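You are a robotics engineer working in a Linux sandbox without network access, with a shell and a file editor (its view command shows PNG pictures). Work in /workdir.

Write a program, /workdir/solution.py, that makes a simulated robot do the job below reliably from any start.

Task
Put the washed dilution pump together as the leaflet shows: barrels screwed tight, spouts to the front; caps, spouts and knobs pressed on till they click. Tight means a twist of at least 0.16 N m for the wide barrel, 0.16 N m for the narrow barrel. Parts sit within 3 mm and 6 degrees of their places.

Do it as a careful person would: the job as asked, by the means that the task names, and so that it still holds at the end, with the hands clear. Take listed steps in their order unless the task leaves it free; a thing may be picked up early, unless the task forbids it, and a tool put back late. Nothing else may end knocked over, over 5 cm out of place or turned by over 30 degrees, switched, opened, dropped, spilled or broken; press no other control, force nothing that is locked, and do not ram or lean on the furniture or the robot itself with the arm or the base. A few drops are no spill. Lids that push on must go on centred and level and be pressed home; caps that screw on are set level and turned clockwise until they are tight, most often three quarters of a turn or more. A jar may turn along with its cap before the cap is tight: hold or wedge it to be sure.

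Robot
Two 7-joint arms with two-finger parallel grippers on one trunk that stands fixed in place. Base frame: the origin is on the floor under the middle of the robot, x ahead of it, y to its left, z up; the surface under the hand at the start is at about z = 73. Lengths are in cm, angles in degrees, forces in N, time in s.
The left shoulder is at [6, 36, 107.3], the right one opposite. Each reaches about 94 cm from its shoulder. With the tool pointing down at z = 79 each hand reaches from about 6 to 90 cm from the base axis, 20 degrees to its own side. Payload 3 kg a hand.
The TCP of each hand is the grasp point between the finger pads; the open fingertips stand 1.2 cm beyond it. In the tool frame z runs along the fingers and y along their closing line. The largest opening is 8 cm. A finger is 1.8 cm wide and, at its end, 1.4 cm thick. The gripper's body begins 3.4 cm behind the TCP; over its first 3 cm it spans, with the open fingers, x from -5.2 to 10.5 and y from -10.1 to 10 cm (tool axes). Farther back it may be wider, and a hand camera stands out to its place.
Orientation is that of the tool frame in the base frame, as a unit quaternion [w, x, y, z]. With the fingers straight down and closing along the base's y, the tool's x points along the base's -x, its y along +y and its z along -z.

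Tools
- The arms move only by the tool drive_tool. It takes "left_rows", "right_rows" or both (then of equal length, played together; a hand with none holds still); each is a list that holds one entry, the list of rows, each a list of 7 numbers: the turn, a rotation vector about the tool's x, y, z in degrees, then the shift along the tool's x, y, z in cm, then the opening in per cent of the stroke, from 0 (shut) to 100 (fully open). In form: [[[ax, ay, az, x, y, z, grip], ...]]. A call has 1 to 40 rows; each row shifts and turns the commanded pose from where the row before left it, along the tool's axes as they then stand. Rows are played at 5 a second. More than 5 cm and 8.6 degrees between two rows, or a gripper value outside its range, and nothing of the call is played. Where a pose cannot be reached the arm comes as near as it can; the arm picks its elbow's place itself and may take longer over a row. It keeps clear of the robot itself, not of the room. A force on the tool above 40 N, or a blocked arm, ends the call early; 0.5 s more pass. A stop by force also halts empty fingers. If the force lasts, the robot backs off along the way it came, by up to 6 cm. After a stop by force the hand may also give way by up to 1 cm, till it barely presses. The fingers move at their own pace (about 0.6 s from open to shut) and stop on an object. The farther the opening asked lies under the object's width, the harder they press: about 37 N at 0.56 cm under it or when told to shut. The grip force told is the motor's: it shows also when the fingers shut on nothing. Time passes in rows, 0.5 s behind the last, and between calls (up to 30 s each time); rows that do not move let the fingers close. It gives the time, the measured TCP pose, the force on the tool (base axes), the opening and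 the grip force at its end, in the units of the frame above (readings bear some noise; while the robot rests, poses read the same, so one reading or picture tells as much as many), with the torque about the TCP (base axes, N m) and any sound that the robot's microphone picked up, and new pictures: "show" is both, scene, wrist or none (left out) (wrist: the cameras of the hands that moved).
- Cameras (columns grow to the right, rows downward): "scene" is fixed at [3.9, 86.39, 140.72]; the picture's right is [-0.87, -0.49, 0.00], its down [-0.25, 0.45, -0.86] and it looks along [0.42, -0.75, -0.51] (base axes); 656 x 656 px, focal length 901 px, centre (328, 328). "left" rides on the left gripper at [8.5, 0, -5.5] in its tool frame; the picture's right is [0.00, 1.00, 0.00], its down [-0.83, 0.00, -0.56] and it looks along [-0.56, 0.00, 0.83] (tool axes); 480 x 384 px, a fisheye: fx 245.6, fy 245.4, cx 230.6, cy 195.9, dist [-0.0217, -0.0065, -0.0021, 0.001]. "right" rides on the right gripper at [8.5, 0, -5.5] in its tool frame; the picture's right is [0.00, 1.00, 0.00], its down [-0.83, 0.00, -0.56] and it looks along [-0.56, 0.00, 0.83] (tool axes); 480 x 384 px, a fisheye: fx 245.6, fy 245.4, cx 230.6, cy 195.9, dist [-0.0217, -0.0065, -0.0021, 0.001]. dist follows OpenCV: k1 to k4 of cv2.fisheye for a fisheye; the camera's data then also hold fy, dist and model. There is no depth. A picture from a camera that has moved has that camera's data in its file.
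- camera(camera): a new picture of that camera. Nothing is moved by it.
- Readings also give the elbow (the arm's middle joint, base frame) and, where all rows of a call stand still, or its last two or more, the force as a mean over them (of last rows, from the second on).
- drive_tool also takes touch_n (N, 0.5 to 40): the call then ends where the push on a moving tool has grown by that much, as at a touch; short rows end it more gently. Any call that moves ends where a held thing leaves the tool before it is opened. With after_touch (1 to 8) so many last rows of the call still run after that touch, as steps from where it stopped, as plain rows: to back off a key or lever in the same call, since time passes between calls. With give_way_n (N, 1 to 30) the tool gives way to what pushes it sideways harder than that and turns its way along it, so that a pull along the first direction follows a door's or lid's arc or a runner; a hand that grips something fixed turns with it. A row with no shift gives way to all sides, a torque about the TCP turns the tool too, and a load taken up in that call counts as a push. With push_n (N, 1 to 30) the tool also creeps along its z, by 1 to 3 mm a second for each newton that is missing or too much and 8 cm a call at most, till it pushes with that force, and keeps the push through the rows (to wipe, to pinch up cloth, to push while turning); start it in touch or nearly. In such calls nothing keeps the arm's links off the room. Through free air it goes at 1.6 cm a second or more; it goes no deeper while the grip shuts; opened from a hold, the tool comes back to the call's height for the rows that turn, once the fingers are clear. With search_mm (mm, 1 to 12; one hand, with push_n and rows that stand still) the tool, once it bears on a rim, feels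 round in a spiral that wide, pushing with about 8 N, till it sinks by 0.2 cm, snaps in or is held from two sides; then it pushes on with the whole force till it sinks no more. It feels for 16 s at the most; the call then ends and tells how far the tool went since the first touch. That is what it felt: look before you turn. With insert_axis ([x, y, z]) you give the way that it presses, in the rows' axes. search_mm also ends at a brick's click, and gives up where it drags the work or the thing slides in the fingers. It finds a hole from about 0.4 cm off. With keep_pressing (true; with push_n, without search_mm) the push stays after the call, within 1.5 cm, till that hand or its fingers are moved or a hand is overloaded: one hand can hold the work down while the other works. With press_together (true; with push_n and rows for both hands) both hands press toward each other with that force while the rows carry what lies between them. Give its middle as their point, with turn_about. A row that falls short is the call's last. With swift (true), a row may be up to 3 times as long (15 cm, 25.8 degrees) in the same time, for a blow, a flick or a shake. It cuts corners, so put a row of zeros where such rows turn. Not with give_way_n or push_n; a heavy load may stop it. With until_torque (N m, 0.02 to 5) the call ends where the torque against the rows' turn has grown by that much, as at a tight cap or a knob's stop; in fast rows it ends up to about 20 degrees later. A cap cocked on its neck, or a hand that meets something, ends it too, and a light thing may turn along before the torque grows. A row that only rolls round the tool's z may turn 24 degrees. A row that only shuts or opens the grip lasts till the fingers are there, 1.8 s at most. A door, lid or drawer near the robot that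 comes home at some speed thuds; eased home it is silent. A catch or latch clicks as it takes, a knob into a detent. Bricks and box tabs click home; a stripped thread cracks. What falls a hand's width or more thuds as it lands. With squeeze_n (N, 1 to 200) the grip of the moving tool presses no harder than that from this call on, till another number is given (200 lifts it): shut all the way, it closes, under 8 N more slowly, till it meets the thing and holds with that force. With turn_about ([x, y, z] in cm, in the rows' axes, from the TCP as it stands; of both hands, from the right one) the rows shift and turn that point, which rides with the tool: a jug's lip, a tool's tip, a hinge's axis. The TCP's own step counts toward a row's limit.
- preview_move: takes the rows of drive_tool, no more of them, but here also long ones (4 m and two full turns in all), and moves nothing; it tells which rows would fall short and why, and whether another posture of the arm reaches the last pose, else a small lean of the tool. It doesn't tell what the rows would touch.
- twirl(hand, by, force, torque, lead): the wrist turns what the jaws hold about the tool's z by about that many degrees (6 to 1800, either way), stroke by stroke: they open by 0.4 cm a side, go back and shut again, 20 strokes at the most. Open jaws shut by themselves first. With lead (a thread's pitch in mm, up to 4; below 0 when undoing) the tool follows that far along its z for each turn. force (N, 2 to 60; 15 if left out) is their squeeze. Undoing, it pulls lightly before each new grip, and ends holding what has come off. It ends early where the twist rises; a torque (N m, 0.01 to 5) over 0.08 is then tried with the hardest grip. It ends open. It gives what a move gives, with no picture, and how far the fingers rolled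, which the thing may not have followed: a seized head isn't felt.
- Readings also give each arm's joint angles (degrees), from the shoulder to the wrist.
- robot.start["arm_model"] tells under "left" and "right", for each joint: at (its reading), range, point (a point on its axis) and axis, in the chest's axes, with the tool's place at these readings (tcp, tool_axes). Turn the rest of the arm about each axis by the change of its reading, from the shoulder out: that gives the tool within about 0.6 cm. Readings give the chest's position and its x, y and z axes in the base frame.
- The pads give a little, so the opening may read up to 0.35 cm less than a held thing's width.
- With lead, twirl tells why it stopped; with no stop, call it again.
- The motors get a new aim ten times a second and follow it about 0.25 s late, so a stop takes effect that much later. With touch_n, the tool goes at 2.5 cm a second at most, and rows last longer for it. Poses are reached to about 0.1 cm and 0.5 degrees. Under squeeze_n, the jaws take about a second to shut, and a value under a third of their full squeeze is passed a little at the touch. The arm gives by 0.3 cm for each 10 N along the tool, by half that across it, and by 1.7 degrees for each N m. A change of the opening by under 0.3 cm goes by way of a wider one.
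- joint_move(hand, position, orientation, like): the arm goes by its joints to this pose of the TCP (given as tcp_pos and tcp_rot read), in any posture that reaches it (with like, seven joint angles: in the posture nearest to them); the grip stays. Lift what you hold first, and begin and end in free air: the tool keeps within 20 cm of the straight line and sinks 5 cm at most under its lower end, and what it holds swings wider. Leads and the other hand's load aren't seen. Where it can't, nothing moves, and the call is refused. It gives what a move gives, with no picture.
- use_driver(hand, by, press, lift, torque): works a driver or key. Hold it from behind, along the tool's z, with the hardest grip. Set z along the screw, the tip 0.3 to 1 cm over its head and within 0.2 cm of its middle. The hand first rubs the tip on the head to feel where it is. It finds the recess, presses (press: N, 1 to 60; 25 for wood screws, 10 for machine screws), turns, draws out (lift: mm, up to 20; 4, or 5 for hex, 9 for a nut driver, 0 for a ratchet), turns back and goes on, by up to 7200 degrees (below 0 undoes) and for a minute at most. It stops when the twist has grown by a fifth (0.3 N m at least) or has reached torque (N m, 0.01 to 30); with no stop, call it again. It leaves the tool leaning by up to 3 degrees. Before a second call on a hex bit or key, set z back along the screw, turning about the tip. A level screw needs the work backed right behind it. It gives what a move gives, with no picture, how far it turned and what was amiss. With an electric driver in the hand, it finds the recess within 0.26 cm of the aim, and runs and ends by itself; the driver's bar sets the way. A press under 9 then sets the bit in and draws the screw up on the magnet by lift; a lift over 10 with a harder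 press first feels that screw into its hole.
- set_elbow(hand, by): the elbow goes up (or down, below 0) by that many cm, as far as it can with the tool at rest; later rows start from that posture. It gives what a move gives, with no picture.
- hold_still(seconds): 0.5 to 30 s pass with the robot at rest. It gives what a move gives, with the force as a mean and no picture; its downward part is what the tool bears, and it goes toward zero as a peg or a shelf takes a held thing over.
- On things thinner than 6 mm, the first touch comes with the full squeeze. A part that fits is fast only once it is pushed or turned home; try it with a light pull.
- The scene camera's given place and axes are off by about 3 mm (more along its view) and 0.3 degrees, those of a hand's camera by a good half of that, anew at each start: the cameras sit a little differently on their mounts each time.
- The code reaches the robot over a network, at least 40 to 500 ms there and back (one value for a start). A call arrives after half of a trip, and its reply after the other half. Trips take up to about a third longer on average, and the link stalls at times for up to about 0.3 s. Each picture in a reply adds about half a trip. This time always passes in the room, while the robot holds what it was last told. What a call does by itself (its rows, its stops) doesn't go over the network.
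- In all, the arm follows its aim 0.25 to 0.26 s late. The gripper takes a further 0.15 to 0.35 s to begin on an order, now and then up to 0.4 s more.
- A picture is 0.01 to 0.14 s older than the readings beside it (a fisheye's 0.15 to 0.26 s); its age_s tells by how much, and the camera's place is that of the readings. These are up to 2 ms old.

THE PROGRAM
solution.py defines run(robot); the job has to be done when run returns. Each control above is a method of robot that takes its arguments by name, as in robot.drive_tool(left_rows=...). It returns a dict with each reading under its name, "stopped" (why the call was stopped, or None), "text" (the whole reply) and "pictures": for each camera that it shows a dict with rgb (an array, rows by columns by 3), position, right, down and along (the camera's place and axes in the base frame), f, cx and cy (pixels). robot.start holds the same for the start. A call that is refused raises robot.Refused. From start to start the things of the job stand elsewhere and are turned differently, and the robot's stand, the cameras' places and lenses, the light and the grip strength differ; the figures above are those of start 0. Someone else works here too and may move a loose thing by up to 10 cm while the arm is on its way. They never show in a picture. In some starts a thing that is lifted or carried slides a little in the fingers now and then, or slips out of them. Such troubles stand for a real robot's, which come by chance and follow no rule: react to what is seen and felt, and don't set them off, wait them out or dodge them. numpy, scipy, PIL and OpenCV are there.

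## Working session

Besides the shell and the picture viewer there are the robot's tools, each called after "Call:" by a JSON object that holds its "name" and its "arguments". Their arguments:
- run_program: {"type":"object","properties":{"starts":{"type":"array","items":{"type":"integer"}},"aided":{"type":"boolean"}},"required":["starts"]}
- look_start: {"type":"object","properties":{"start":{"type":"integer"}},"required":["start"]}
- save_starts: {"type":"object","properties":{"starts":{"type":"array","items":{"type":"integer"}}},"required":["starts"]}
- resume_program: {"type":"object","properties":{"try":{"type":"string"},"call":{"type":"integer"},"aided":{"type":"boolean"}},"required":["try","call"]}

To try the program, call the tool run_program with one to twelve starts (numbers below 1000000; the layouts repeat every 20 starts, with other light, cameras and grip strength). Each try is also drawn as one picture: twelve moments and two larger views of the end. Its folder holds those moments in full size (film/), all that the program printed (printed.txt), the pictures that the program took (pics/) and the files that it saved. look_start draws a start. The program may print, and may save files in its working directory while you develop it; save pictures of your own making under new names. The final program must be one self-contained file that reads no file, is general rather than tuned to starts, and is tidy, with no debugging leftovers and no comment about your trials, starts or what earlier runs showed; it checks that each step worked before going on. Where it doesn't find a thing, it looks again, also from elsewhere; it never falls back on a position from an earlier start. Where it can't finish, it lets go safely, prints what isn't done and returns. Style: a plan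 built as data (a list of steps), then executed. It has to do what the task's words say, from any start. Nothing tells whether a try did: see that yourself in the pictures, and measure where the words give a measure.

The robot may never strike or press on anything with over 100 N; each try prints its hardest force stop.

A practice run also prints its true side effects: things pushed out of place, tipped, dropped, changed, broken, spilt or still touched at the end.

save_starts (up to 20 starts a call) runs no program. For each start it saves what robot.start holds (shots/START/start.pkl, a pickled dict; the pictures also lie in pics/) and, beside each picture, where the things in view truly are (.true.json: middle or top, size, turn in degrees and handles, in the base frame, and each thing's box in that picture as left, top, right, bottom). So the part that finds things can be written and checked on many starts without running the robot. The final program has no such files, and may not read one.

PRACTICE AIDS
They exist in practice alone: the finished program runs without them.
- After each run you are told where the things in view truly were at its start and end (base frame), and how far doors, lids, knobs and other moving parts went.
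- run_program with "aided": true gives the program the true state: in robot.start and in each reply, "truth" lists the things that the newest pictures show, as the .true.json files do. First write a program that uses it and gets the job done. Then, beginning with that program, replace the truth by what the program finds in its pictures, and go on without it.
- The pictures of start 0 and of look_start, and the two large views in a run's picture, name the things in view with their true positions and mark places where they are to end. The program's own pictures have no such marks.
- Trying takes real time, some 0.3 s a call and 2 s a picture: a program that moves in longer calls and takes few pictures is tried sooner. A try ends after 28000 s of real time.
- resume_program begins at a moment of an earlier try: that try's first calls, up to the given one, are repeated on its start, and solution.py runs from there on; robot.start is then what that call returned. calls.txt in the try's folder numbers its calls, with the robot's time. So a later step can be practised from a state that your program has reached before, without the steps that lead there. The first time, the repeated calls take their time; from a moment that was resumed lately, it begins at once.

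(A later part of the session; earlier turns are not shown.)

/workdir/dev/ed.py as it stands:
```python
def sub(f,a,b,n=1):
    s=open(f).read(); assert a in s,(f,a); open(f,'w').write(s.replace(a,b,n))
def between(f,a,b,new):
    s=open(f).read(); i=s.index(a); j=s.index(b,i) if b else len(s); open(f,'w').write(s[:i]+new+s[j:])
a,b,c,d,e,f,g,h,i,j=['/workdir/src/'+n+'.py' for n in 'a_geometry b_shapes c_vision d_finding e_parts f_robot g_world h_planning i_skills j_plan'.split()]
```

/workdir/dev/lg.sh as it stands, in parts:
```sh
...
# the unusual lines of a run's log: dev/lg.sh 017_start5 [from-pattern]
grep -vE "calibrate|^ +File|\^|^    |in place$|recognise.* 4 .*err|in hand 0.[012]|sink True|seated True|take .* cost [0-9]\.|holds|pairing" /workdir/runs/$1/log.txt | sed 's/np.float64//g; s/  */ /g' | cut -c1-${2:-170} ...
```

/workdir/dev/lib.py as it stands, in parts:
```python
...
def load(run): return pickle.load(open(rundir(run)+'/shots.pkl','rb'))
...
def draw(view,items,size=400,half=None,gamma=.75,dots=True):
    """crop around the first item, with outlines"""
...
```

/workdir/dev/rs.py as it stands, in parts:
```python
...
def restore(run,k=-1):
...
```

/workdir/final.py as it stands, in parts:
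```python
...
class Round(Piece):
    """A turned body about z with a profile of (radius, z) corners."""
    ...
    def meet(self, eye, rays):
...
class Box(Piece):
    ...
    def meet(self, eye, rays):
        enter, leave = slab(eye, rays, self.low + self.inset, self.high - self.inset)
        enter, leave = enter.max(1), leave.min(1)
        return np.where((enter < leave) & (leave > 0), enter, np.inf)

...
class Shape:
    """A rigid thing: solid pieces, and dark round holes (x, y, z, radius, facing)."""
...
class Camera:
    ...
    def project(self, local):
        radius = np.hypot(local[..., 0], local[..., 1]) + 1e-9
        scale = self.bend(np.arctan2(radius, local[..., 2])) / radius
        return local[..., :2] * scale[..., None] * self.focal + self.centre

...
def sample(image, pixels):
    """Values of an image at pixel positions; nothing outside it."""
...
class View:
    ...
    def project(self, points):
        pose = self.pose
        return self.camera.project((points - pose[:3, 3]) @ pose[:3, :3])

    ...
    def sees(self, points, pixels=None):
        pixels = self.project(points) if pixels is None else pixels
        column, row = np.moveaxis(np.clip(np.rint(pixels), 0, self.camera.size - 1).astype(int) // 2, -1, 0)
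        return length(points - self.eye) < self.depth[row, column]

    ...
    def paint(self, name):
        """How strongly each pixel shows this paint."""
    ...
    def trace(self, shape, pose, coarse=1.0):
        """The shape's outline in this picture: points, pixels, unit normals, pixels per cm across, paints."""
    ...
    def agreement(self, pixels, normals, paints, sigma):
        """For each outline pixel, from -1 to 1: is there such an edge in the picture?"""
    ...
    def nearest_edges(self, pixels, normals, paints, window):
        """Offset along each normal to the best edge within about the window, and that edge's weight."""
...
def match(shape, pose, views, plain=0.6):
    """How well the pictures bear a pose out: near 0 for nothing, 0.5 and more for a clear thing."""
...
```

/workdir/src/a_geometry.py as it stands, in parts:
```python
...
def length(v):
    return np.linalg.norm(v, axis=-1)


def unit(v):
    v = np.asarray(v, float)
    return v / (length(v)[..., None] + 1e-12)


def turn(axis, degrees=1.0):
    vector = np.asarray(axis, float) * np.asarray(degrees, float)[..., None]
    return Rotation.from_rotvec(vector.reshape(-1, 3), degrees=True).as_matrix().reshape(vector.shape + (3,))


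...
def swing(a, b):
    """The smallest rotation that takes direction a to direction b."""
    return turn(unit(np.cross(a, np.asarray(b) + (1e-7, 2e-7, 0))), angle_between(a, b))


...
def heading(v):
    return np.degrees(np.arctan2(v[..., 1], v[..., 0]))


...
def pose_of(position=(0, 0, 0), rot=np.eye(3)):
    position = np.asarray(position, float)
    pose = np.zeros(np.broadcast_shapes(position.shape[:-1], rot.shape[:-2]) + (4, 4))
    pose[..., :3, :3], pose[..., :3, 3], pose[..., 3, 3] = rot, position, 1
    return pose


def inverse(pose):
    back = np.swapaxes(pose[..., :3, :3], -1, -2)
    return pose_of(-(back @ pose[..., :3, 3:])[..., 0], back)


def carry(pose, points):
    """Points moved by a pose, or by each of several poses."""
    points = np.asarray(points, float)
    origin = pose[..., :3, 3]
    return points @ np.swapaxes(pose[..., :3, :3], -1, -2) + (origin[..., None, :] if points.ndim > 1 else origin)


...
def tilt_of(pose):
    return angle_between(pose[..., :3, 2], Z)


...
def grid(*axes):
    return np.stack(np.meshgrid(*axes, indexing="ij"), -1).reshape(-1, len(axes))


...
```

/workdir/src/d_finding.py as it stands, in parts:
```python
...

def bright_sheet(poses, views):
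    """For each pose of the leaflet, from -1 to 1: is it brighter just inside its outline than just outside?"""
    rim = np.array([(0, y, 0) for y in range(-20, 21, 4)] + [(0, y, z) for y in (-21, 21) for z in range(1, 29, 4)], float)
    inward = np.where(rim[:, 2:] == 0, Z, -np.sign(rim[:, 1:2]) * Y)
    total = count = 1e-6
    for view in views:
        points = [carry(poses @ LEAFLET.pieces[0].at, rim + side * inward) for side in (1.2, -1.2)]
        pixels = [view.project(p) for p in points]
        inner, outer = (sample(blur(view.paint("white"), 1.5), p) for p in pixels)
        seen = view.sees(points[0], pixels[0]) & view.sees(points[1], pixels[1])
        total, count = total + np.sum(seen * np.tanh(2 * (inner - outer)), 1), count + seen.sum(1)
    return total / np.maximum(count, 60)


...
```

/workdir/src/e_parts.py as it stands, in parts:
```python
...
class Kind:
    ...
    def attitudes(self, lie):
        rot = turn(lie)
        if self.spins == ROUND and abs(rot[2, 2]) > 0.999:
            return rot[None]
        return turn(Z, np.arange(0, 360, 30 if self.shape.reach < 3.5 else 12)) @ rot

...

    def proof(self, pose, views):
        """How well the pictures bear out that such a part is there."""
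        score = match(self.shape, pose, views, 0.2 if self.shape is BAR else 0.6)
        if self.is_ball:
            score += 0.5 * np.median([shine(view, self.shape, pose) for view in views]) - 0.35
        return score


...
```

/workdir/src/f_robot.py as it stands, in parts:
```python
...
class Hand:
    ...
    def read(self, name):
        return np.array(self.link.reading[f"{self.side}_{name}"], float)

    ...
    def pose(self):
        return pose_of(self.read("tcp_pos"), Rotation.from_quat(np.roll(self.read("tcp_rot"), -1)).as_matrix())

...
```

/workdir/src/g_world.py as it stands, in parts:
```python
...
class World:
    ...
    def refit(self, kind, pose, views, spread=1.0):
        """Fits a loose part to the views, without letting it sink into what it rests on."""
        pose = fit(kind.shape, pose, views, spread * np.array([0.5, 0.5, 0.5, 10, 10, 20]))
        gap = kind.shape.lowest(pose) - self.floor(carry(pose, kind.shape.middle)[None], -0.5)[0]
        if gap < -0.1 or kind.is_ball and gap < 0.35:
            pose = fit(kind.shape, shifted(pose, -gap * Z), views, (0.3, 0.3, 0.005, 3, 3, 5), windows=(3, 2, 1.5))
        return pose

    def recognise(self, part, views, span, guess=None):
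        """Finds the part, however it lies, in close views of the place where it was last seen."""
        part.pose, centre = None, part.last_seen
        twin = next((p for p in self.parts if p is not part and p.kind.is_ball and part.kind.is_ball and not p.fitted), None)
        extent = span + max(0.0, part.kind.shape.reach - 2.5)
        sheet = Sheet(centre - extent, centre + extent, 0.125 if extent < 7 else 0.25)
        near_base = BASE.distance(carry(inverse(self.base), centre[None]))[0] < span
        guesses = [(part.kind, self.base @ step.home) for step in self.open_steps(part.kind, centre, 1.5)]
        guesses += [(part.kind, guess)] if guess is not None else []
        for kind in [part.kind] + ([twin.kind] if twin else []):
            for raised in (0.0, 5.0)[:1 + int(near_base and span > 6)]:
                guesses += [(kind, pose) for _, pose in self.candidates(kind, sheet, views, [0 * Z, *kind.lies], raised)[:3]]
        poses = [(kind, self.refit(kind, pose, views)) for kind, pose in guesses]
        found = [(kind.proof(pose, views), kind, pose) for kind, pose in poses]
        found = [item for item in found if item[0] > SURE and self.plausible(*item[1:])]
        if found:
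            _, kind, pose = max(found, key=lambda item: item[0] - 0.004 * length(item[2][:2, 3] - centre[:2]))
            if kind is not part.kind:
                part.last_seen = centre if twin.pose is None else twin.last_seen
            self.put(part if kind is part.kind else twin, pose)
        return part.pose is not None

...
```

View /workdir/v/a.png

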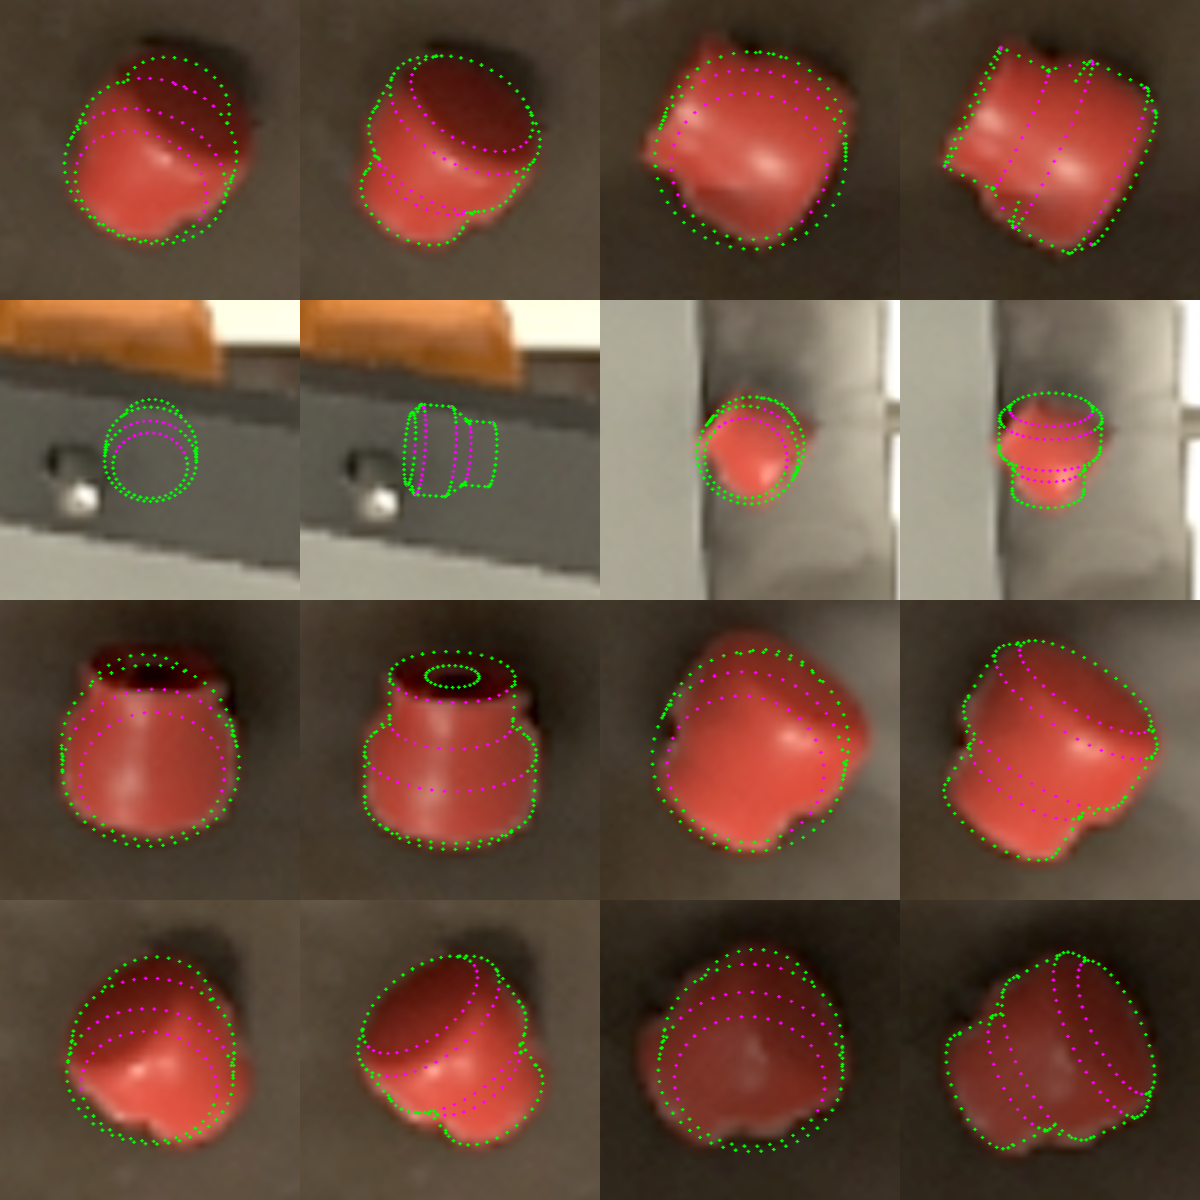

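```bash
cd /workdir; python3 - <<'P'
exec(open('dev/ed.py').read())
sub(d,"def bright_sheet(",'''def overlap(shape, pose, views, paint):
    """From 0 to 1: how well the silhouette of a thing of one paint covers that paint in the pictures."""
    middle, both, either = carry(pose, shape.middle), 0.0, 0.0
    disc = grid(*[np.linspace(-1, 1, 41)] * 2, [0])
    disc = disc[length(disc) < 1] * (shape.reach + 0.3)
    for view in views:
        points = middle + disc @ swing(Z, unit(view.eye - middle)).T
        points = points[view.sees(points)]
        if len(points):
            covered = np.isfinite(shape.meet(carry(inverse(pose), view.eye), unit(points - view.eye) @ pose[:3, :3]))
            painted = sample(view.paint(paint), view.project(points)) > 0.6
            both, either = both + np.sum(covered & painted), either + np.sum(covered | painted)
    return both / max(either, 1)


def bright_sheet(''')
P
cat > t2.py <<'P'
from dev.rs import *
data=[]
for run in ('018_start0','018_start1','018_start10'):
  F,W,P,S,V,states,R=restore(run)
  for r in [r for r in R if r[0]=='recognise' and r[1]=='knob' and r[5] is not None]:
    vs=V(r[2]); T=[t for t in S[r[2][-1][0]]['truth'] if t['name']=='red knob']; t=min(T,key=lambda t:length(t['centre']-carry(r[5],KNOB.middle)))
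    data.append((vs,t,carry(r[5],KNOB.middle)))
pickle.dump([([(v.camera,v.pixels,v.told,v.tool,v.opening) for v in vs],t,m) for vs,t,m in data],open('v/knobs.pkl','wb')) if 0 else 0
def shape(prof,rims=True): return Shape([Round(prof,'red')],holes=[(0,0,0,.32,-1)],pitch=.15)
profs={'old':[(0.75, 0), (0.75, 0.6), (1.05, 1.0), (1.05, 1.7), (0.85, 1.9)],
'b':[(0.8, 0), (0.8, 0.55), (1.0, 0.6), (1.05, 1.7), (0.9, 1.9)],
'c':[(0.8, 0), (0.8, 0.6), (0.95, 0.6), (1.05, 1.1),(1.05, 1.7), (0.9, 1.9)],
'd':[(0.77, 0), (0.77, 0.6), (1.0, 0.7), (1.05, 1.75), (0.95, 1.9)],
'e':[(0.8, 0), (0.8, 0.7), (1.05, 0.7), (1.05, 1.75), (0.9, 1.9)]}
for n,pr in profs.items():
    K=shape(pr); res=[]
    for vs,t,mid in data[::2]:
        best={}
        for tilt in (0,83,180):
          for hd in range(0,360,30) if tilt==83 else [0]:
            rot=turn(Z,hd)@turn(Y,tilt); p=fit(K,pose_of(mid-rot@K.middle,rot),vs,(.3,.3,.3,5,5,10),windows=(3,2,1.5)); best[tilt]=max(best.get(tilt,(0,0)),(overlap(K,p,vs,'red'),match(K,p,vs)))
        res.append((t['tilt'],*best[t['tilt']],*max(v for k,v in best.items() if k!=t['tilt'])))
    res=np.array(res); print(n,res.mean(0),np.sort(res[:,1]-res[:,3])[:5])
    if n=='old': print(res)
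P
OMP_NUM_THREADS=1 python3 t2.py | cut -c1-250
```

```text
Traceback (most recent call last):
  File "/workdir/t2.py", line 22, in <module>
    res.append((t['tilt'],*best[t['tilt']],*max(v for k,v in best.items() if k!=t['tilt'])))
                           ~~~~^^^^^^^^^^^
KeyError: 90
```

```bash
cd /workdir; sed -i "s/    data.append((vs,t,carry(r\[5\],KNOB.middle)))/    if t['tilt'] in (0,83,180): data.append((vs,t,carry(r[5],KNOB.middle)))/" t2.py; OMP_NUM_THREADS=1 python3 t2.py | cut -c1-250
```

```text
old [89.58  0.85  0.66  0.81  0.63] [-0.01 -0.    0.    0.01  0.02]
[[  0.     0.89   0.86   0.77   0.49]
 [180.     0.84   0.82   0.82   0.76]
 [ 83.     0.86   0.62   0.82   0.48]
 [ 83.     0.88   0.62   0.82   0.72]
 [ 83.     0.86   0.65   0.81   0.72]
 [ 83.     0.85   0.59   0.82   0.72]
 [ 83.     0.85   0.62   0.84   0.5 ]
 [180.     0.67   0.63   0.68   0.42]
 [ 83.     0.85   0.66   0.83   0.54]
 [ 83.     0.83   0.55   0.83   0.75]
 [180.     0.86   0.83   0.84   0.76]
 [ 83.     0.86   0.61   0.82   0.73]
 [ 83.     0.86   0.62   0.85   0.56]
 [  0.     0.88   0.87   0.76   0.44]
 [ 83.     0.87   0.58   0.82   0.75]
 [ 83.     0.85   0.59   0.8    0.53]
 [ 83.     0.84   0.6    0.79   0.69]
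 [ 83.     0.83   0.58   0.83   0.72]
 [ 83.     0.86   0.66   0.78   0.65]]
b [89.58  0.86  0.67  0.81  0.63] [-0.03 -0.01 -0.01  0.02  0.02]
c [89.58  0.87  0.64  0.82  0.61] [-0.    0.    0.02  0.02  0.03]
d [89.58  0.85  0.67  0.81  0.66] [-0.03 -0.02 -0.01  0.01  0.02]
e [89.58  0.87  0.68  0.83  0.65] [0.01 0.02 0.02 0.02 0.03]
```

```bash
cd /workdir; cat > t2.py <<'P'
from dev.rs import *
data=[]
for run in ('018_start0','018_start1','018_start10'):
  F,W,P,S,V,states,R=restore(run)
  for r in [r for r in R if r[0]=='recognise' and r[1]=='knob' and r[5] is not None]:
    vs=V(r[2]); T=[t for t in S[r[2][-1][0]]['truth'] if t['name']=='red knob']; t=min(T,key=lambda t:length(t['centre']-carry(r[5],KNOB.middle)))
    if t['tilt'] in (0,83,180): data.append((vs,t,carry(r[5],KNOB.middle)))
def shape(prof,rims=True): return Shape([Round(prof,'red')],holes=[(0,0,0,.32,-1)],pitch=.15)
def snug(K,p,vs,s=0.7):
    out=[]
    for v in vs:
        pts,px,n,sl,pa=v.trace(K,p); m=v.sees(pts,px)&(pa!='')
        o,w=v.nearest_edges(px[m],n[m],pa[m],3); out.append(w*np.exp(-.5*(o/s)**2))
    return np.concatenate(out).mean()
profs={'old':[(0.75, 0), (0.75, 0.6), (1.05, 1.0), (1.05, 1.7), (0.85, 1.9)],
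'e':[(0.8, 0), (0.8, 0.7), (1.05, 0.7), (1.05, 1.75), (0.9, 1.9)],
'f':[(0.8, 0), (0.8, 0.65), (1.0, 0.75),(1.05,1.1), (1.05, 1.7), (0.9, 1.9)],
'g':[(0.8, 0), (0.8, 0.6), (1.05, 0.9), (1.05, 1.7), (0.9, 1.9)]}
ims=[]
for n,pr in profs.items():
    K=shape(pr); res=[]
    for vs,t,mid in data[::2]:
        best={}
        for tilt in (0,83,180):
          for hd in range(0,360,30) if tilt==83 else [0]:
            rot=turn(Z,hd)@turn(Y,tilt); p=fit(K,pose_of(mid-rot@K.middle,rot),vs,(.3,.3,.3,5,5,10),windows=(3,2,1.5)); best[tilt]=max(best.get(tilt,(0,0)),(snug(K,p,vs),overlap(K,p,vs,'red'),p),key=lambda a:a[0])
        res.append((t['tilt'],*best[t['tilt']][:2],*max(v[:2] for k,v in best.items() if k!=t['tilt'])))
        if n=='e' and len(ims)<16:
            for v in vs:
                import copy
                p=best[t['tilt']][2]; ims.append(draw(v,[(K,p)],300,half=22)); w=copy.copy(v); w.pixels=np.dstack([(v.paint('red')*255).astype(np.uint8)]*3); ims.append(draw(w,[(K,p)],300,half=22,gamma=1))
    res=np.array(res); print(n,res.mean(0),np.sort(res[:,1]-res[:,3])[:8])
    if n=='e': print(res)
im=np.vstack([np.hstack(ims[i:i+4]) for i in range(0,len(ims)-3,4)]); cv2.imwrite('v/a.png',im)
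P
OMP_NUM_THREADS=1 python3 t2.py | cut -c1-250
```

```text
old [89.58  0.58  0.85  0.45  0.8 ] [-0.08 -0.03  0.01  0.03  0.04  0.05  0.08  0.08]
e [89.58  0.58  0.87  0.46  0.83] [-0.07 -0.05  0.01  0.04  0.05  0.05  0.06  0.1 ]
[[  0.     0.66   0.85   0.39   0.78]
 [180.     0.75   0.89   0.56   0.87]
 [ 83.     0.56   0.89   0.39   0.84]
 [ 83.     0.52   0.92   0.51   0.87]
 [ 83.     0.62   0.9    0.44   0.82]
 [ 83.     0.54   0.88   0.5    0.86]
 [ 83.     0.54   0.9    0.48   0.85]
 [180.     0.56   0.68   0.38   0.67]
 [ 83.     0.6    0.87   0.51   0.83]
 [ 83.     0.59   0.88   0.54   0.85]
 [180.     0.74   0.9    0.53   0.88]
 [ 83.     0.57   0.89   0.42   0.84]
 [ 83.     0.5    0.91   0.45   0.85]
 [  0.     0.64   0.83   0.37   0.76]
 [ 83.     0.47   0.88   0.54   0.85]
 [ 83.     0.42   0.87   0.47   0.83]
 [ 83.     0.55   0.9    0.43   0.81]
 [ 83.     0.64   0.89   0.52   0.86]
 [ 83.     0.56   0.91   0.35   0.81]]
f [89.58  0.6   0.87  0.45  0.82] [-0.06  0.03  0.06  0.06  0.09  0.09  0.1   0.11]
g [89.58  0.59  0.87  0.46  0.82] [-0.08 -0.02  0.01  0.03  0.04  0.07  0.08  0.11]
```

View /workdir/v/a.png

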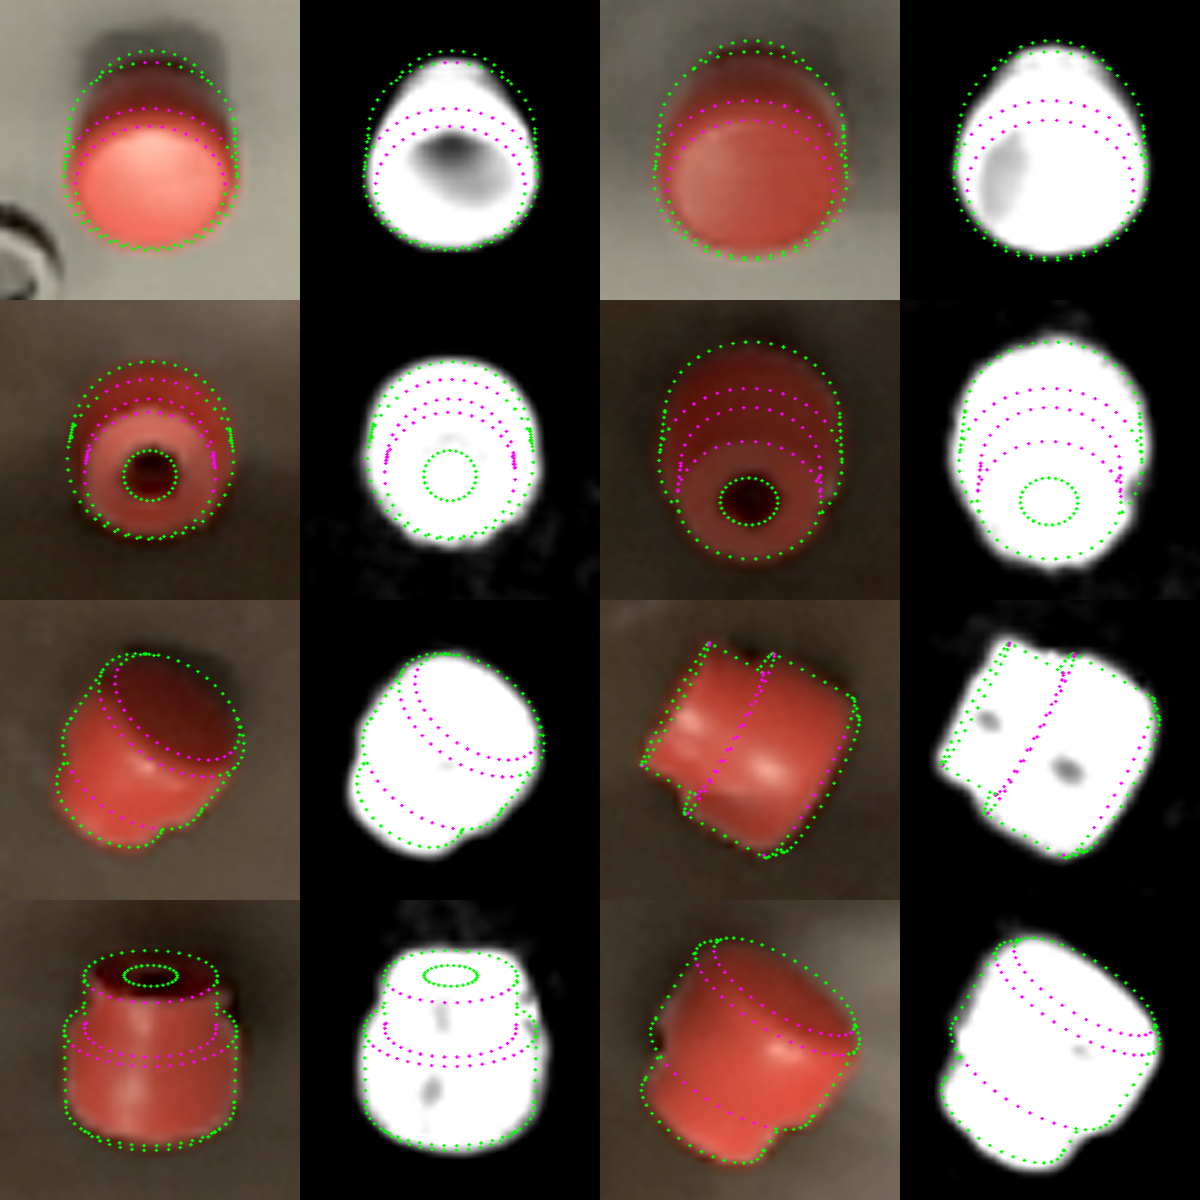

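```bash
cd /workdir; cat > t2.py <<'P'
from dev.rs import *
import copy
from scipy.optimize import minimize
data=[]
for run in ('018_start0','018_start1','018_start10','018_start7','018_start9'):
  F,W,P,S,V,states,R=restore(run)
  for r in [r for r in R if r[0]=='recognise' and r[1]=='knob' and r[5] is not None]:
    vs=V(r[2]); T=[t for t in S[r[2][-1][0]]['truth'] if t['name']=='red knob']; t=min(T,key=lambda t:length(t['centre']-carry(r[5],KNOB.middle)))
    if t['tilt'] in (0,83,180): data.append((vs,t,carry(r[5],KNOB.middle)))
def shape(prof): return Shape([Round(prof,'red')],holes=[(0,0,0,.32,-1)],pitch=.15)
def snug(K,p,vs,s=0.7):
    out=[]
    for v in vs:
        pts,px,n,sl,pa=v.trace(K,p); m=v.sees(pts,px)&(pa!='')
        o,w=v.nearest_edges(px[m],n[m],pa[m],3); out.append(w*np.exp(-.5*(o/s)**2))
    return np.concatenate(out).mean()
K=shape([(0.8, 0), (0.8, 0.65), (1.0, 0.75),(1.05,1.1), (1.05, 1.7), (0.9, 1.9)])
# radial offsets of the silhouette by height, from lying knobs
rows=[]
for vs,t,mid in data:
    if t['tilt']!=83: continue
    c=[]
    for hd in range(0,360,30):
        rot=turn(Z,hd)@turn(Y,83); p=fit(K,pose_of(mid-rot@K.middle,rot),vs,(.3,.3,.3,5,5,10),windows=(3,2,1.5)); c.append((snug(K,p,vs)+overlap(K,p,vs,'red'),p))
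    p=max(c,key=lambda a:a[0])[1]
    for v in vs:
        if abs(unit(v.eye-mid)@p[:3,2])<.3:
            pts,px,n,sl,pa=v.trace(K,p,.4); m=v.sees(pts,px)&(pa=='red'); o,w=v.nearest_edges(px[m],n[m],pa[m],2.5)
            q=carry(inverse(p),pts[m]+(o/length(sl[m])**2)[:,None]*sl[m]); d=unit(sl[m])@p[:3,2]
            rows+=[(np.hypot(*a[:2]),a[2],e) for a,ww,e in zip(q,w,d) if ww>.3]
rows=np.array(rows); side=rows[np.abs(rows[:,2])<.7]
for z in np.arange(0,2,.1): m=np.abs(side[:,1]-z)<.05; print(f'{z:.1f}',m.sum(),np.percentile(side[m,0],[25,50,75]) if m.any() else '')
print(np.median(rows[rows[:,2]>.9,1]),np.median(rows[rows[:,2]<-.9,1]))
P
OMP_NUM_THREADS=1 python3 t2.py | cut -c1-250
```

```text
0.0 135 [0.74 0.77 0.81]
0.1 104 [0.71 0.78 0.82]
0.2 42 [0.78 0.81 0.83]
0.3 84 [0.78 0.81 0.85]
0.4 84 [0.79 0.82 0.86]
0.5 42 [0.83 0.85 0.87]
0.6 136 [0.88 0.9  0.92]
0.7 84 [0.95 1.   1.02]
0.8 166 [0.98 1.01 1.05]
0.9 64 [1.04 1.06 1.07]
1.0 67 [1.03 1.05 1.07]
1.1 253 [1.04 1.06 1.08]
1.2 78 [1.03 1.06 1.08]
1.3 53 [1.03 1.06 1.07]
1.4 84 [1.03 1.06 1.08]
1.5 61 [1.02 1.04 1.07]
1.6 85 [0.99 1.03 1.07]
1.7 224 [0.98 1.   1.03]
1.8 105 [0.83 0.88 0.93]
1.9 79 [0.84 0.86 0.91]
0.052085522455566746 1.8361654499761642
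```

```bash
cd /workdir; cat > t2.py <<'P'
from dev.rs import *
data=[]
for run in ('018_start0','018_start1','018_start10','018_start7','018_start9','017_start14','017_start0'):
  F,W,P,S,V,states,R=restore(run)
  for r in [r for r in R if r[0]=='recognise' and r[1]=='knob' and r[5] is not None]:
    vs=V(r[2]); T=[t for t in S[r[2][-1][0]]['truth'] if t['name']=='red knob']; t=min(T,key=lambda t:length(t['centre']-carry(r[5],KNOB.middle)))
    if t['tilt'] in (0,83,180): data.append((vs,t,carry(r[5],KNOB.middle)))
def feats(K,p,vs):
    out=[];rim=[]
    for v in vs:
        pts,px,n,sl,pa=v.trace(K,p); s=v.sees(pts,px); m=s&(pa!='')
        o,w=v.nearest_edges(px[m],n[m],pa[m],3); out.append(np.stack([w*np.exp(-.5*(o/k)**2) for k in (.5,.8,1.2)],1))
        z=carry(inverse(p),pts)[:,2]; m=s&(pa=='')&((z<.02)|(z>1.85)); rim.append(v.agreement(px[m],n[m],pa[m],.7))
    rim=np.concatenate(rim)
    return [*np.concatenate(out).mean(0),overlap(K,p,vs,'red'),rim.sum()/max(len(rim),10),match(K,p,vs)]
K=Shape([Round([(0.8,0),(0.8,0.5),(1.05,0.85),(1.05,1.62),(0.87,1.88)],'red')],holes=[(0,0,0,.32,-1)],pitch=.15)
res=[]
for vs,t,mid in data:
    c=[]
    for tilt in (0,83,140,180):
      for hd in range(0,360,30) if tilt%180 else [0]:
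        rot=turn(Z,hd)@turn(Y,tilt); p=fit(K,pose_of(mid-rot@K.middle,rot),vs,(.3,.3,.3,3,3,10),windows=(3,2,1.5)); c.append([tilt_of(p),heading(p[:3,2]),*feats(K,p,vs)])
    res.append((t['tilt'],np.array(c)))
pickle.dump(res,open('v/kn.pkl','wb'))
P
OMP_NUM_THREADS=1 python3 t2.py; cat > t3.py <<'P'
import pickle,numpy as np
np.set_printoptions(precision=2,suppress=True,linewidth=170)
res=pickle.load(open('v/kn.pkl','rb')); print(len(res))
for w in ([1,0,0,0,0,0],[0,1,0,0,0,0],[0,0,1,0,0,0],[0,0,0,1,0,0],[0,0,0,0,1,0],[0,1,0,1,0,0],[0,1,0,2,0,0],[0,1,0,2,.3,0],[0,1,0,3,.3,0],[0,1,0,2,0,.5],[0,0,1,2,.3,0]):
    m=[];hm=[]
    for t,c in res:
        s=c[:,2:]@w; ok=np.abs(c[:,0]-t)<25; m.append(s[ok].max()-s[~ok].max())
        if t==83:
            b=np.where(ok,s,-9).argmax(); far=np.abs((c[:,1]-c[b,1]+180)%360-180)>30; hm.append(s[b]-s[far&ok].max())
    print(w,np.sort(m)[:6],np.median(m).round(2),np.sort(hm)[:4])
P
python3 t3.py
```

```text
57
[1, 0, 0, 0, 0, 0] [-0.04  0.04  0.05  0.06  0.07  0.07] 0.19 [0.05 0.09 0.12 0.16]
[0, 1, 0, 0, 0, 0] [-0.06  0.04  0.05  0.06  0.07  0.08] 0.17 [0.04 0.1  0.14 0.19]
[0, 0, 1, 0, 0, 0] [-0.07  0.02  0.02  0.03  0.05  0.05] 0.13 [0.04 0.11 0.13 0.16]
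[0, 0, 0, 1, 0, 0] [-0.01 -0.01 -0.01 -0.01 -0.   -0.  ] 0.02 [0.02 0.02 0.02 0.03]
[0, 0, 0, 0, 1, 0] [-0.2  -0.15 -0.13 -0.13 -0.1  -0.09] 0.1 [0.   0.02 0.02 0.02]
[0, 1, 0, 1, 0, 0] [-0.01  0.04  0.07  0.08  0.1   0.1 ] 0.2 [0.05 0.16 0.21 0.26]
[0, 1, 0, 2, 0, 0] [0.03 0.04 0.1  0.12 0.12 0.13] 0.23 [0.04 0.23 0.28 0.28]
[0, 1, 0, 2, 0.3, 0] [-0.04  0.01  0.07  0.09  0.09  0.1 ] 0.24 [0.03 0.24 0.33 0.36]
[0, 1, 0, 3, 0.3, 0] [-0.06  0.06  0.11  0.12  0.13  0.13] 0.28 [0.   0.3  0.37 0.41]
[0, 1, 0, 2, 0, 0.5] [-0.06 -0.06 -0.02  0.01  0.04  0.05] 0.2 [0.02 0.28 0.32 0.34]
[0, 0, 1, 2, 0.3, 0] [-0.04  0.    0.06  0.07  0.07  0.08] 0.21 [0.04 0.28 0.36 0.36]
```

```bash
cd /workdir; python3 - <<'P'
exec(open('dev/ed.py').read())
between(d,"def overlap(","def bright_sheet(",'''def likeness(shape, pose, views, paint):
    """How closely the silhouette of a small thing of one paint runs along that paint's border, and covers it."""
    middle, both, either, snug = carry(pose, shape.middle), 0, 0, [0.0]
    disc = grid(*[np.linspace(-1, 1, 41)] * 2, [0])
    disc = disc[length(disc) < 1] * (shape.reach + 0.3)
    for view in views:
        points, pixels, normals, _, paints = view.trace(shape, pose)
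        border = view.sees(points, pixels) & (paints != "")
        if border.sum() > 4:
            offset, weight = view.nearest_edges(pixels[border], normals[border], paints[border], 3)
            snug += list(weight * np.exp(-0.5 * (offset / 0.8) ** 2))
            points = middle + disc @ swing(Z, unit(view.eye - middle)).T
            covered = np.isfinite(shape.meet(carry(inverse(pose), view.eye), unit(points - view.eye) @ pose[:3, :3]))
            painted = sample(view.paint(paint), view.project(points)) > 0.6
            both, either = both + np.sum(covered & painted), either + np.sum(covered | painted)
    return np.mean(snug) + 2 * both / max(either, 1)


''')
sub(b,"[(0.75, 0), (0.75, 0.6), (1.05, 1.0), (1.05, 1.7), (0.85, 1.9)]","[(0.8, 0), (0.8, 0.5), (1.05, 0.85), (1.05, 1.62), (0.87, 1.88)]")
sub(e,"    def proof(self, pose, views):",'''    def likeliest_attitude(self, pose, views):
        """For a part that looks nearly alike from all sides: the attitude, in the same place, that fits its silhouette best."""
        rots = np.concatenate([self.attitudes(lie) for lie in (0 * Z, *self.lies)])
        poses = [fit(self.shape, guess, views, (0.3, 0.3, 0.3, 3, 3, 10), windows=(3, 2, 1.5))
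                 for guess in pose_of(carry(pose, self.shape.middle) - rots @ self.shape.middle, rots)]
        return max(poses, key=lambda pose: likeness(self.shape, pose, views, self.mark[0]))

    def proof(self, pose, views):''')
sub(g,"""            if kind is not part.kind:
                part.last_seen""","""            if kind is KNOB_KIND:
                pose = self.refit(kind, kind.likeliest_attitude(pose, views), views, 0.5)
            if kind is not part.kind:
                part.last_seen""")
P
grep -hE "recognise.*tilt" runs/01[4-8]*/log.txt | grep -v knob | grep -v ball | sed 's/np.float64//g; s/  */ /g' | awk '{match($0,/tilt [0-9]+\/[0-9]+/); if(RSTART){t=substr($0,RSTART+5,RLENGTH-5); split(t,a,"/"); d=a[1]-a[2]; if(d<0)d=-d; if(d>12)print}}' | cut -c1-170 | head -20; echo; grep -E "orange cage|take|left it|in hand|pairing" runs/018_start4/log.txt | sed 's/np.float64//g; s/  */ /g' | cut -c1-150 | awk -F'[][ ]' '$2>=80 && $2<=228'
```

```text
[253 t915] recognise spout 4 5.0s [(75, 'right'), (76, 'right')] ('at [ 85.17 -22.29 74.84] err [-0.33 0.01 0.24] tilt 97/115', (0.43))
[255 t924] recognise spout 4 4.7s [(76, 'right'), (77, 'right')] ('at [ 85.14 -22.23 74.61] err [-0.36 0.07 0.01] tilt 96/115', (0.43))
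[265 t963] recognise spout 4 4.5s [(79, 'right'), (80, 'right')] ('at [ 85.51 -22.23 74.59] err [ 0.01 0.07 -0.01] tilt 94/115', (0.43))
[272 t997] recognise spout 4 4.9s [(82, 'right'), (83, 'right')] ('at [ 85.55 -22.24 74.47] err [ 0.05 0.06 -0.13] tilt 90/115', (0.39))
[280 t1035] recognise spout 4 4.8s [(85, 'right'), (86, 'right')] ('at [ 85.53 -22.25 74.5 ] err [ 0.03 0.05 -0.1 ] tilt 90/115', (0.39))
[288 t1074] recognise spout 4 4.5s [(88, 'right'), (89, 'right')] ('at [ 85.53 -22.27 74.49] err [ 0.03 0.03 -0.11] tilt 90/115', (0.38))
[293 t1092] recognise spout 4 5.0s [(90, 'right'), (91, 'right')] ('at [ 85.31 -22.76 74.55] err [-0.19 -0.46 -0.05] tilt 94/115', (0.38))
[303 t1136] recognise spout 4 5.5s [(93, 'right'), (94, 'right')] ('at [ 85.55 -22.26 74.55] err [ 0.05 0.04 -0.05] tilt 94/115', (0.45))
[307 t1151] recognise spout 4 9.4s [(95, 'right'), (96, 'right')] ('at [ 85.26 -22.74 74.59] err [-0.24 -0.44 -0.01] tilt 93/115', (0.38))
[317 t1208] recognise spout 4 5.4s [(98, 'right'), (99, 'right')] ('at [ 85.56 -22.25 74.56] err [ 0.06 0.05 -0.04] tilt 94/115', (0.45))
[99 t278] recognise orange cage 4 0.8s [(33, 'left'), (34, 'left')] ('at [89.52 6.22 74.21] err [ 0.02 -0.08 0.21] tilt 116/68', (0.65))
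[103 t315] recognise orange cage 4 0.8s [(35, 'left'), (36, 'left')] ('at [89.5 6.24 74.12] err [-0. -0.06 0.12] tilt 111/68', (0.61))
[107 t352] recognise orange cage 4 0.8s [(37, 'left'), (38, 'left')] ('at [89.52 6.26 74.12] err [ 0.02 -0.04 0.12] tilt 111/68', (0.62))
[111 t389] recognise orange cage 4 0.8s [(39, 'left'), (40, 'left')] ('at [89.52 6.23 74.12] err [ 0.02 -0.07 0.12] tilt 113/68', (0.62))
[115 t426] recognise orange cage 4 0.8s [(41, 'left'), (42, 'left')] ('at [89.52 6.23 74.13] err [ 0.02 -0.07 0.13] tilt 112/68', (0.62))
[119 t463] recognise orange cage 4 1.1s [(43, 'left'), (44, 'left')] ('at [89.5 6.23 74.15] err [ 0. -0.07 0.15] tilt 112/68', (0.61))
[123 t499] recognise orange cage 4 0.9s [(45, 'left'), (46, 'left')] ('at [89.53 6.23 74.13] err [ 0.03 -0.07 0.13] tilt 112/68', (0.62))
[127 t536] recognise orange cage 4 0.9s [(47, 'left'), (48, 'left')] ('at [89.5 6.24 74.14] err [-0. -0.06 0.14] tilt 111/68', (0.61))
[131 t573] recognise orange cage 4 0.8s [(49, 'left'), (50, 'left')] ('at [89.51 6.25 74.12] err [ 0.01 -0.05 0.12] tilt 111/68', (0.61))
[135 t610] recognise orange cage 4 0.8s [(51, 'left'), (52, 'left')] ('at [89.51 6.22 74.13] err [ 0.01 -0.08 0.13] tilt 112/68', (0.62))

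[86 t221] recognise orange cage 4 0.7s [(30, 'right'), (31, 'right')] ('at [ 83.44 -14.75 74.12] err [-0.06 0.05 0.12] tilt 106/108', (0.62))
[86 t221] pairing 0.0s inf False
[86 t221] pairing 0.9s 44.6 True
[86 t221] take right cost 16.7 tilt 14 yaw -16 pitch 120 w 2.1 [ 83.44 -14.75 74.5 ]
[98 t253] in hand 0.0 [(33, 'right')] [0. 0. 0.] [0. 0. 0.] 0.77 at [ 40.15 -27.7 77.24] err [ 0.05 -0.1 0.14] tilt 96/98
[101 t260] left it
[109 t276] recognise orange cage 4 1.6s [(34, 'right'), (35, 'right')] ('at [ 40.23 -27.66 74.21] err [ 0.03 -0.06 0.21] tilt 109/108', (0.67))
[109 t276] pairing 0.5s inf False
[109 t276] pairing 11.0s 27.8 True
[109 t276] take right cost 10.2 tilt 34 yaw 105 pitch 75 w 2.1 [ 40.23 -27.66 74.66]
[119 t309] in hand 0.0 [(37, 'right')] [0. 0. 0.] [0. 0. 0.] 0.72 at [ 46.16 -25.51 76.79] err [-0.04 0.09 0.09] tilt 72/71
[122 t316] left it
[126 t322] recognise orange cage 4 1.4s [(38, 'right'), (39, 'right')] ('at [ 46.12 -25.68 74.16] err [-0.08 0.02 0.16] tilt 68/68', (0.59))
[126 t322] pairing 0.4s inf False
[126 t322] pairing 2.0s 62.1 True
[126 t322] take right cost 9.2 tilt 7 yaw -73 pitch 75 w 2.1 [ 46.12 -25.68 74.42]
[138 t354] in hand 0.0 [(41, 'right')] [0. 0. 0.] [0. 0. 0.] 0.48 at [ 40.3 -27.8 77.33] err [-0. 0. 0.13] tilt 68/70
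[141 t360] left it
[149 t377] recognise orange cage 4 1.5s [(42, 'right'), (43, 'right')] ('at [ 40.08 -27.35 74.11] err [-0.02 -0.05 0.11] tilt 110/108', (0.65))
[149 t377] pairing 0.7s inf False
[149 t377] pairing 12.7s 27.0 True
[149 t377] take right cost 9.4 tilt 35 yaw 77 pitch 75 w 2.1 [ 40.08 -27.36 74.62]
[157 t409] in hand 0.0 [(45, 'right')] [0. 0. 0.] [0. 0. 0.] 0.73 at [ 45.98 -25.64 76.87] err [-0.02 0.06 0.07] tilt 72/70
[160 t416] left it
[164 t422] recognise orange cage 4 1.4s [(46, 'right'), (47, 'right')] ('at [ 46.32 -25.66 74.12] err [-0.08 0.04 0.12] tilt 68/68', (0.59))
[164 t422] pairing 0.4s inf False
[164 t422] pairing 1.7s 62.0 True
[164 t422] take right cost 9.1 tilt 7 yaw -74 pitch 75 w 2.1 [ 46.32 -25.66 74.41]
[176 t453] in hand 0.0 [(49, 'right')] [0. 0. 0.] [0. 0. 0.] 0.52 at [ 40.19 -27.98 77.33] err [-0.01 0.02 0.03] tilt 68/68
[179 t460] left it
[186 t476] recognise orange cage 4 1.4s [(50, 'right'), (51, 'right')] ('at [ 40.33 -27.69 74.12] err [-0.07 0.01 0.12] tilt 112/68', (0.56))
[186 t476] pairing 0.2s inf False
[186 t476] pairing 7.1s 31.7 True
[186 t476] take right cost 11.7 tilt 7 yaw 76 pitch 105 w 2.1 [ 40.33 -27.68 74.41]
[194 t502] in hand 0.0 [(53, 'right')] [0. 0. 0.] [0. 0. 0.] 0.43 at [ 38.39 -19.64 77.34] err [-0.01 0.06 0.04] tilt 72/108
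[197 t509] left it
[201 t516] recognise orange cage 4 1.5s [(54, 'right'), (55, 'right')] ('at [ 37.84 -19.29 74.16] err [-0.06 0.01 0.16] tilt 108/108', (0.67))
[201 t516] pairing 0.5s inf False
[201 t516] pairing 8.8s 25.7 True
[201 t516] take right cost 9.1 tilt 33 yaw 22 pitch 75 w 2.1 [ 37.84 -19.3 74.62]
[209 t549] in hand 0.0 [(57, 'right')] [0. 0. 0.] [0. 0. 0.] 0.54 at [ 40.37 -27.66 77.03] err [0.07 0.04 0.03] tilt 64/64
[212 t555] left it
[217 t565] recognise orange cage 4 1.6s [(58, 'right'), (59, 'right')] ('at [ 40.35 -27.87 74.09] err [-0.05 0.03 0.09] tilt 70/68', (0.64))
[217 t565] take right cost 9.9 tilt 10 yaw -16 pitch 60 w 1.2 [ 38.75 -27.83 74.66]
[227 t592] the orange cage slipped from the fingers
```

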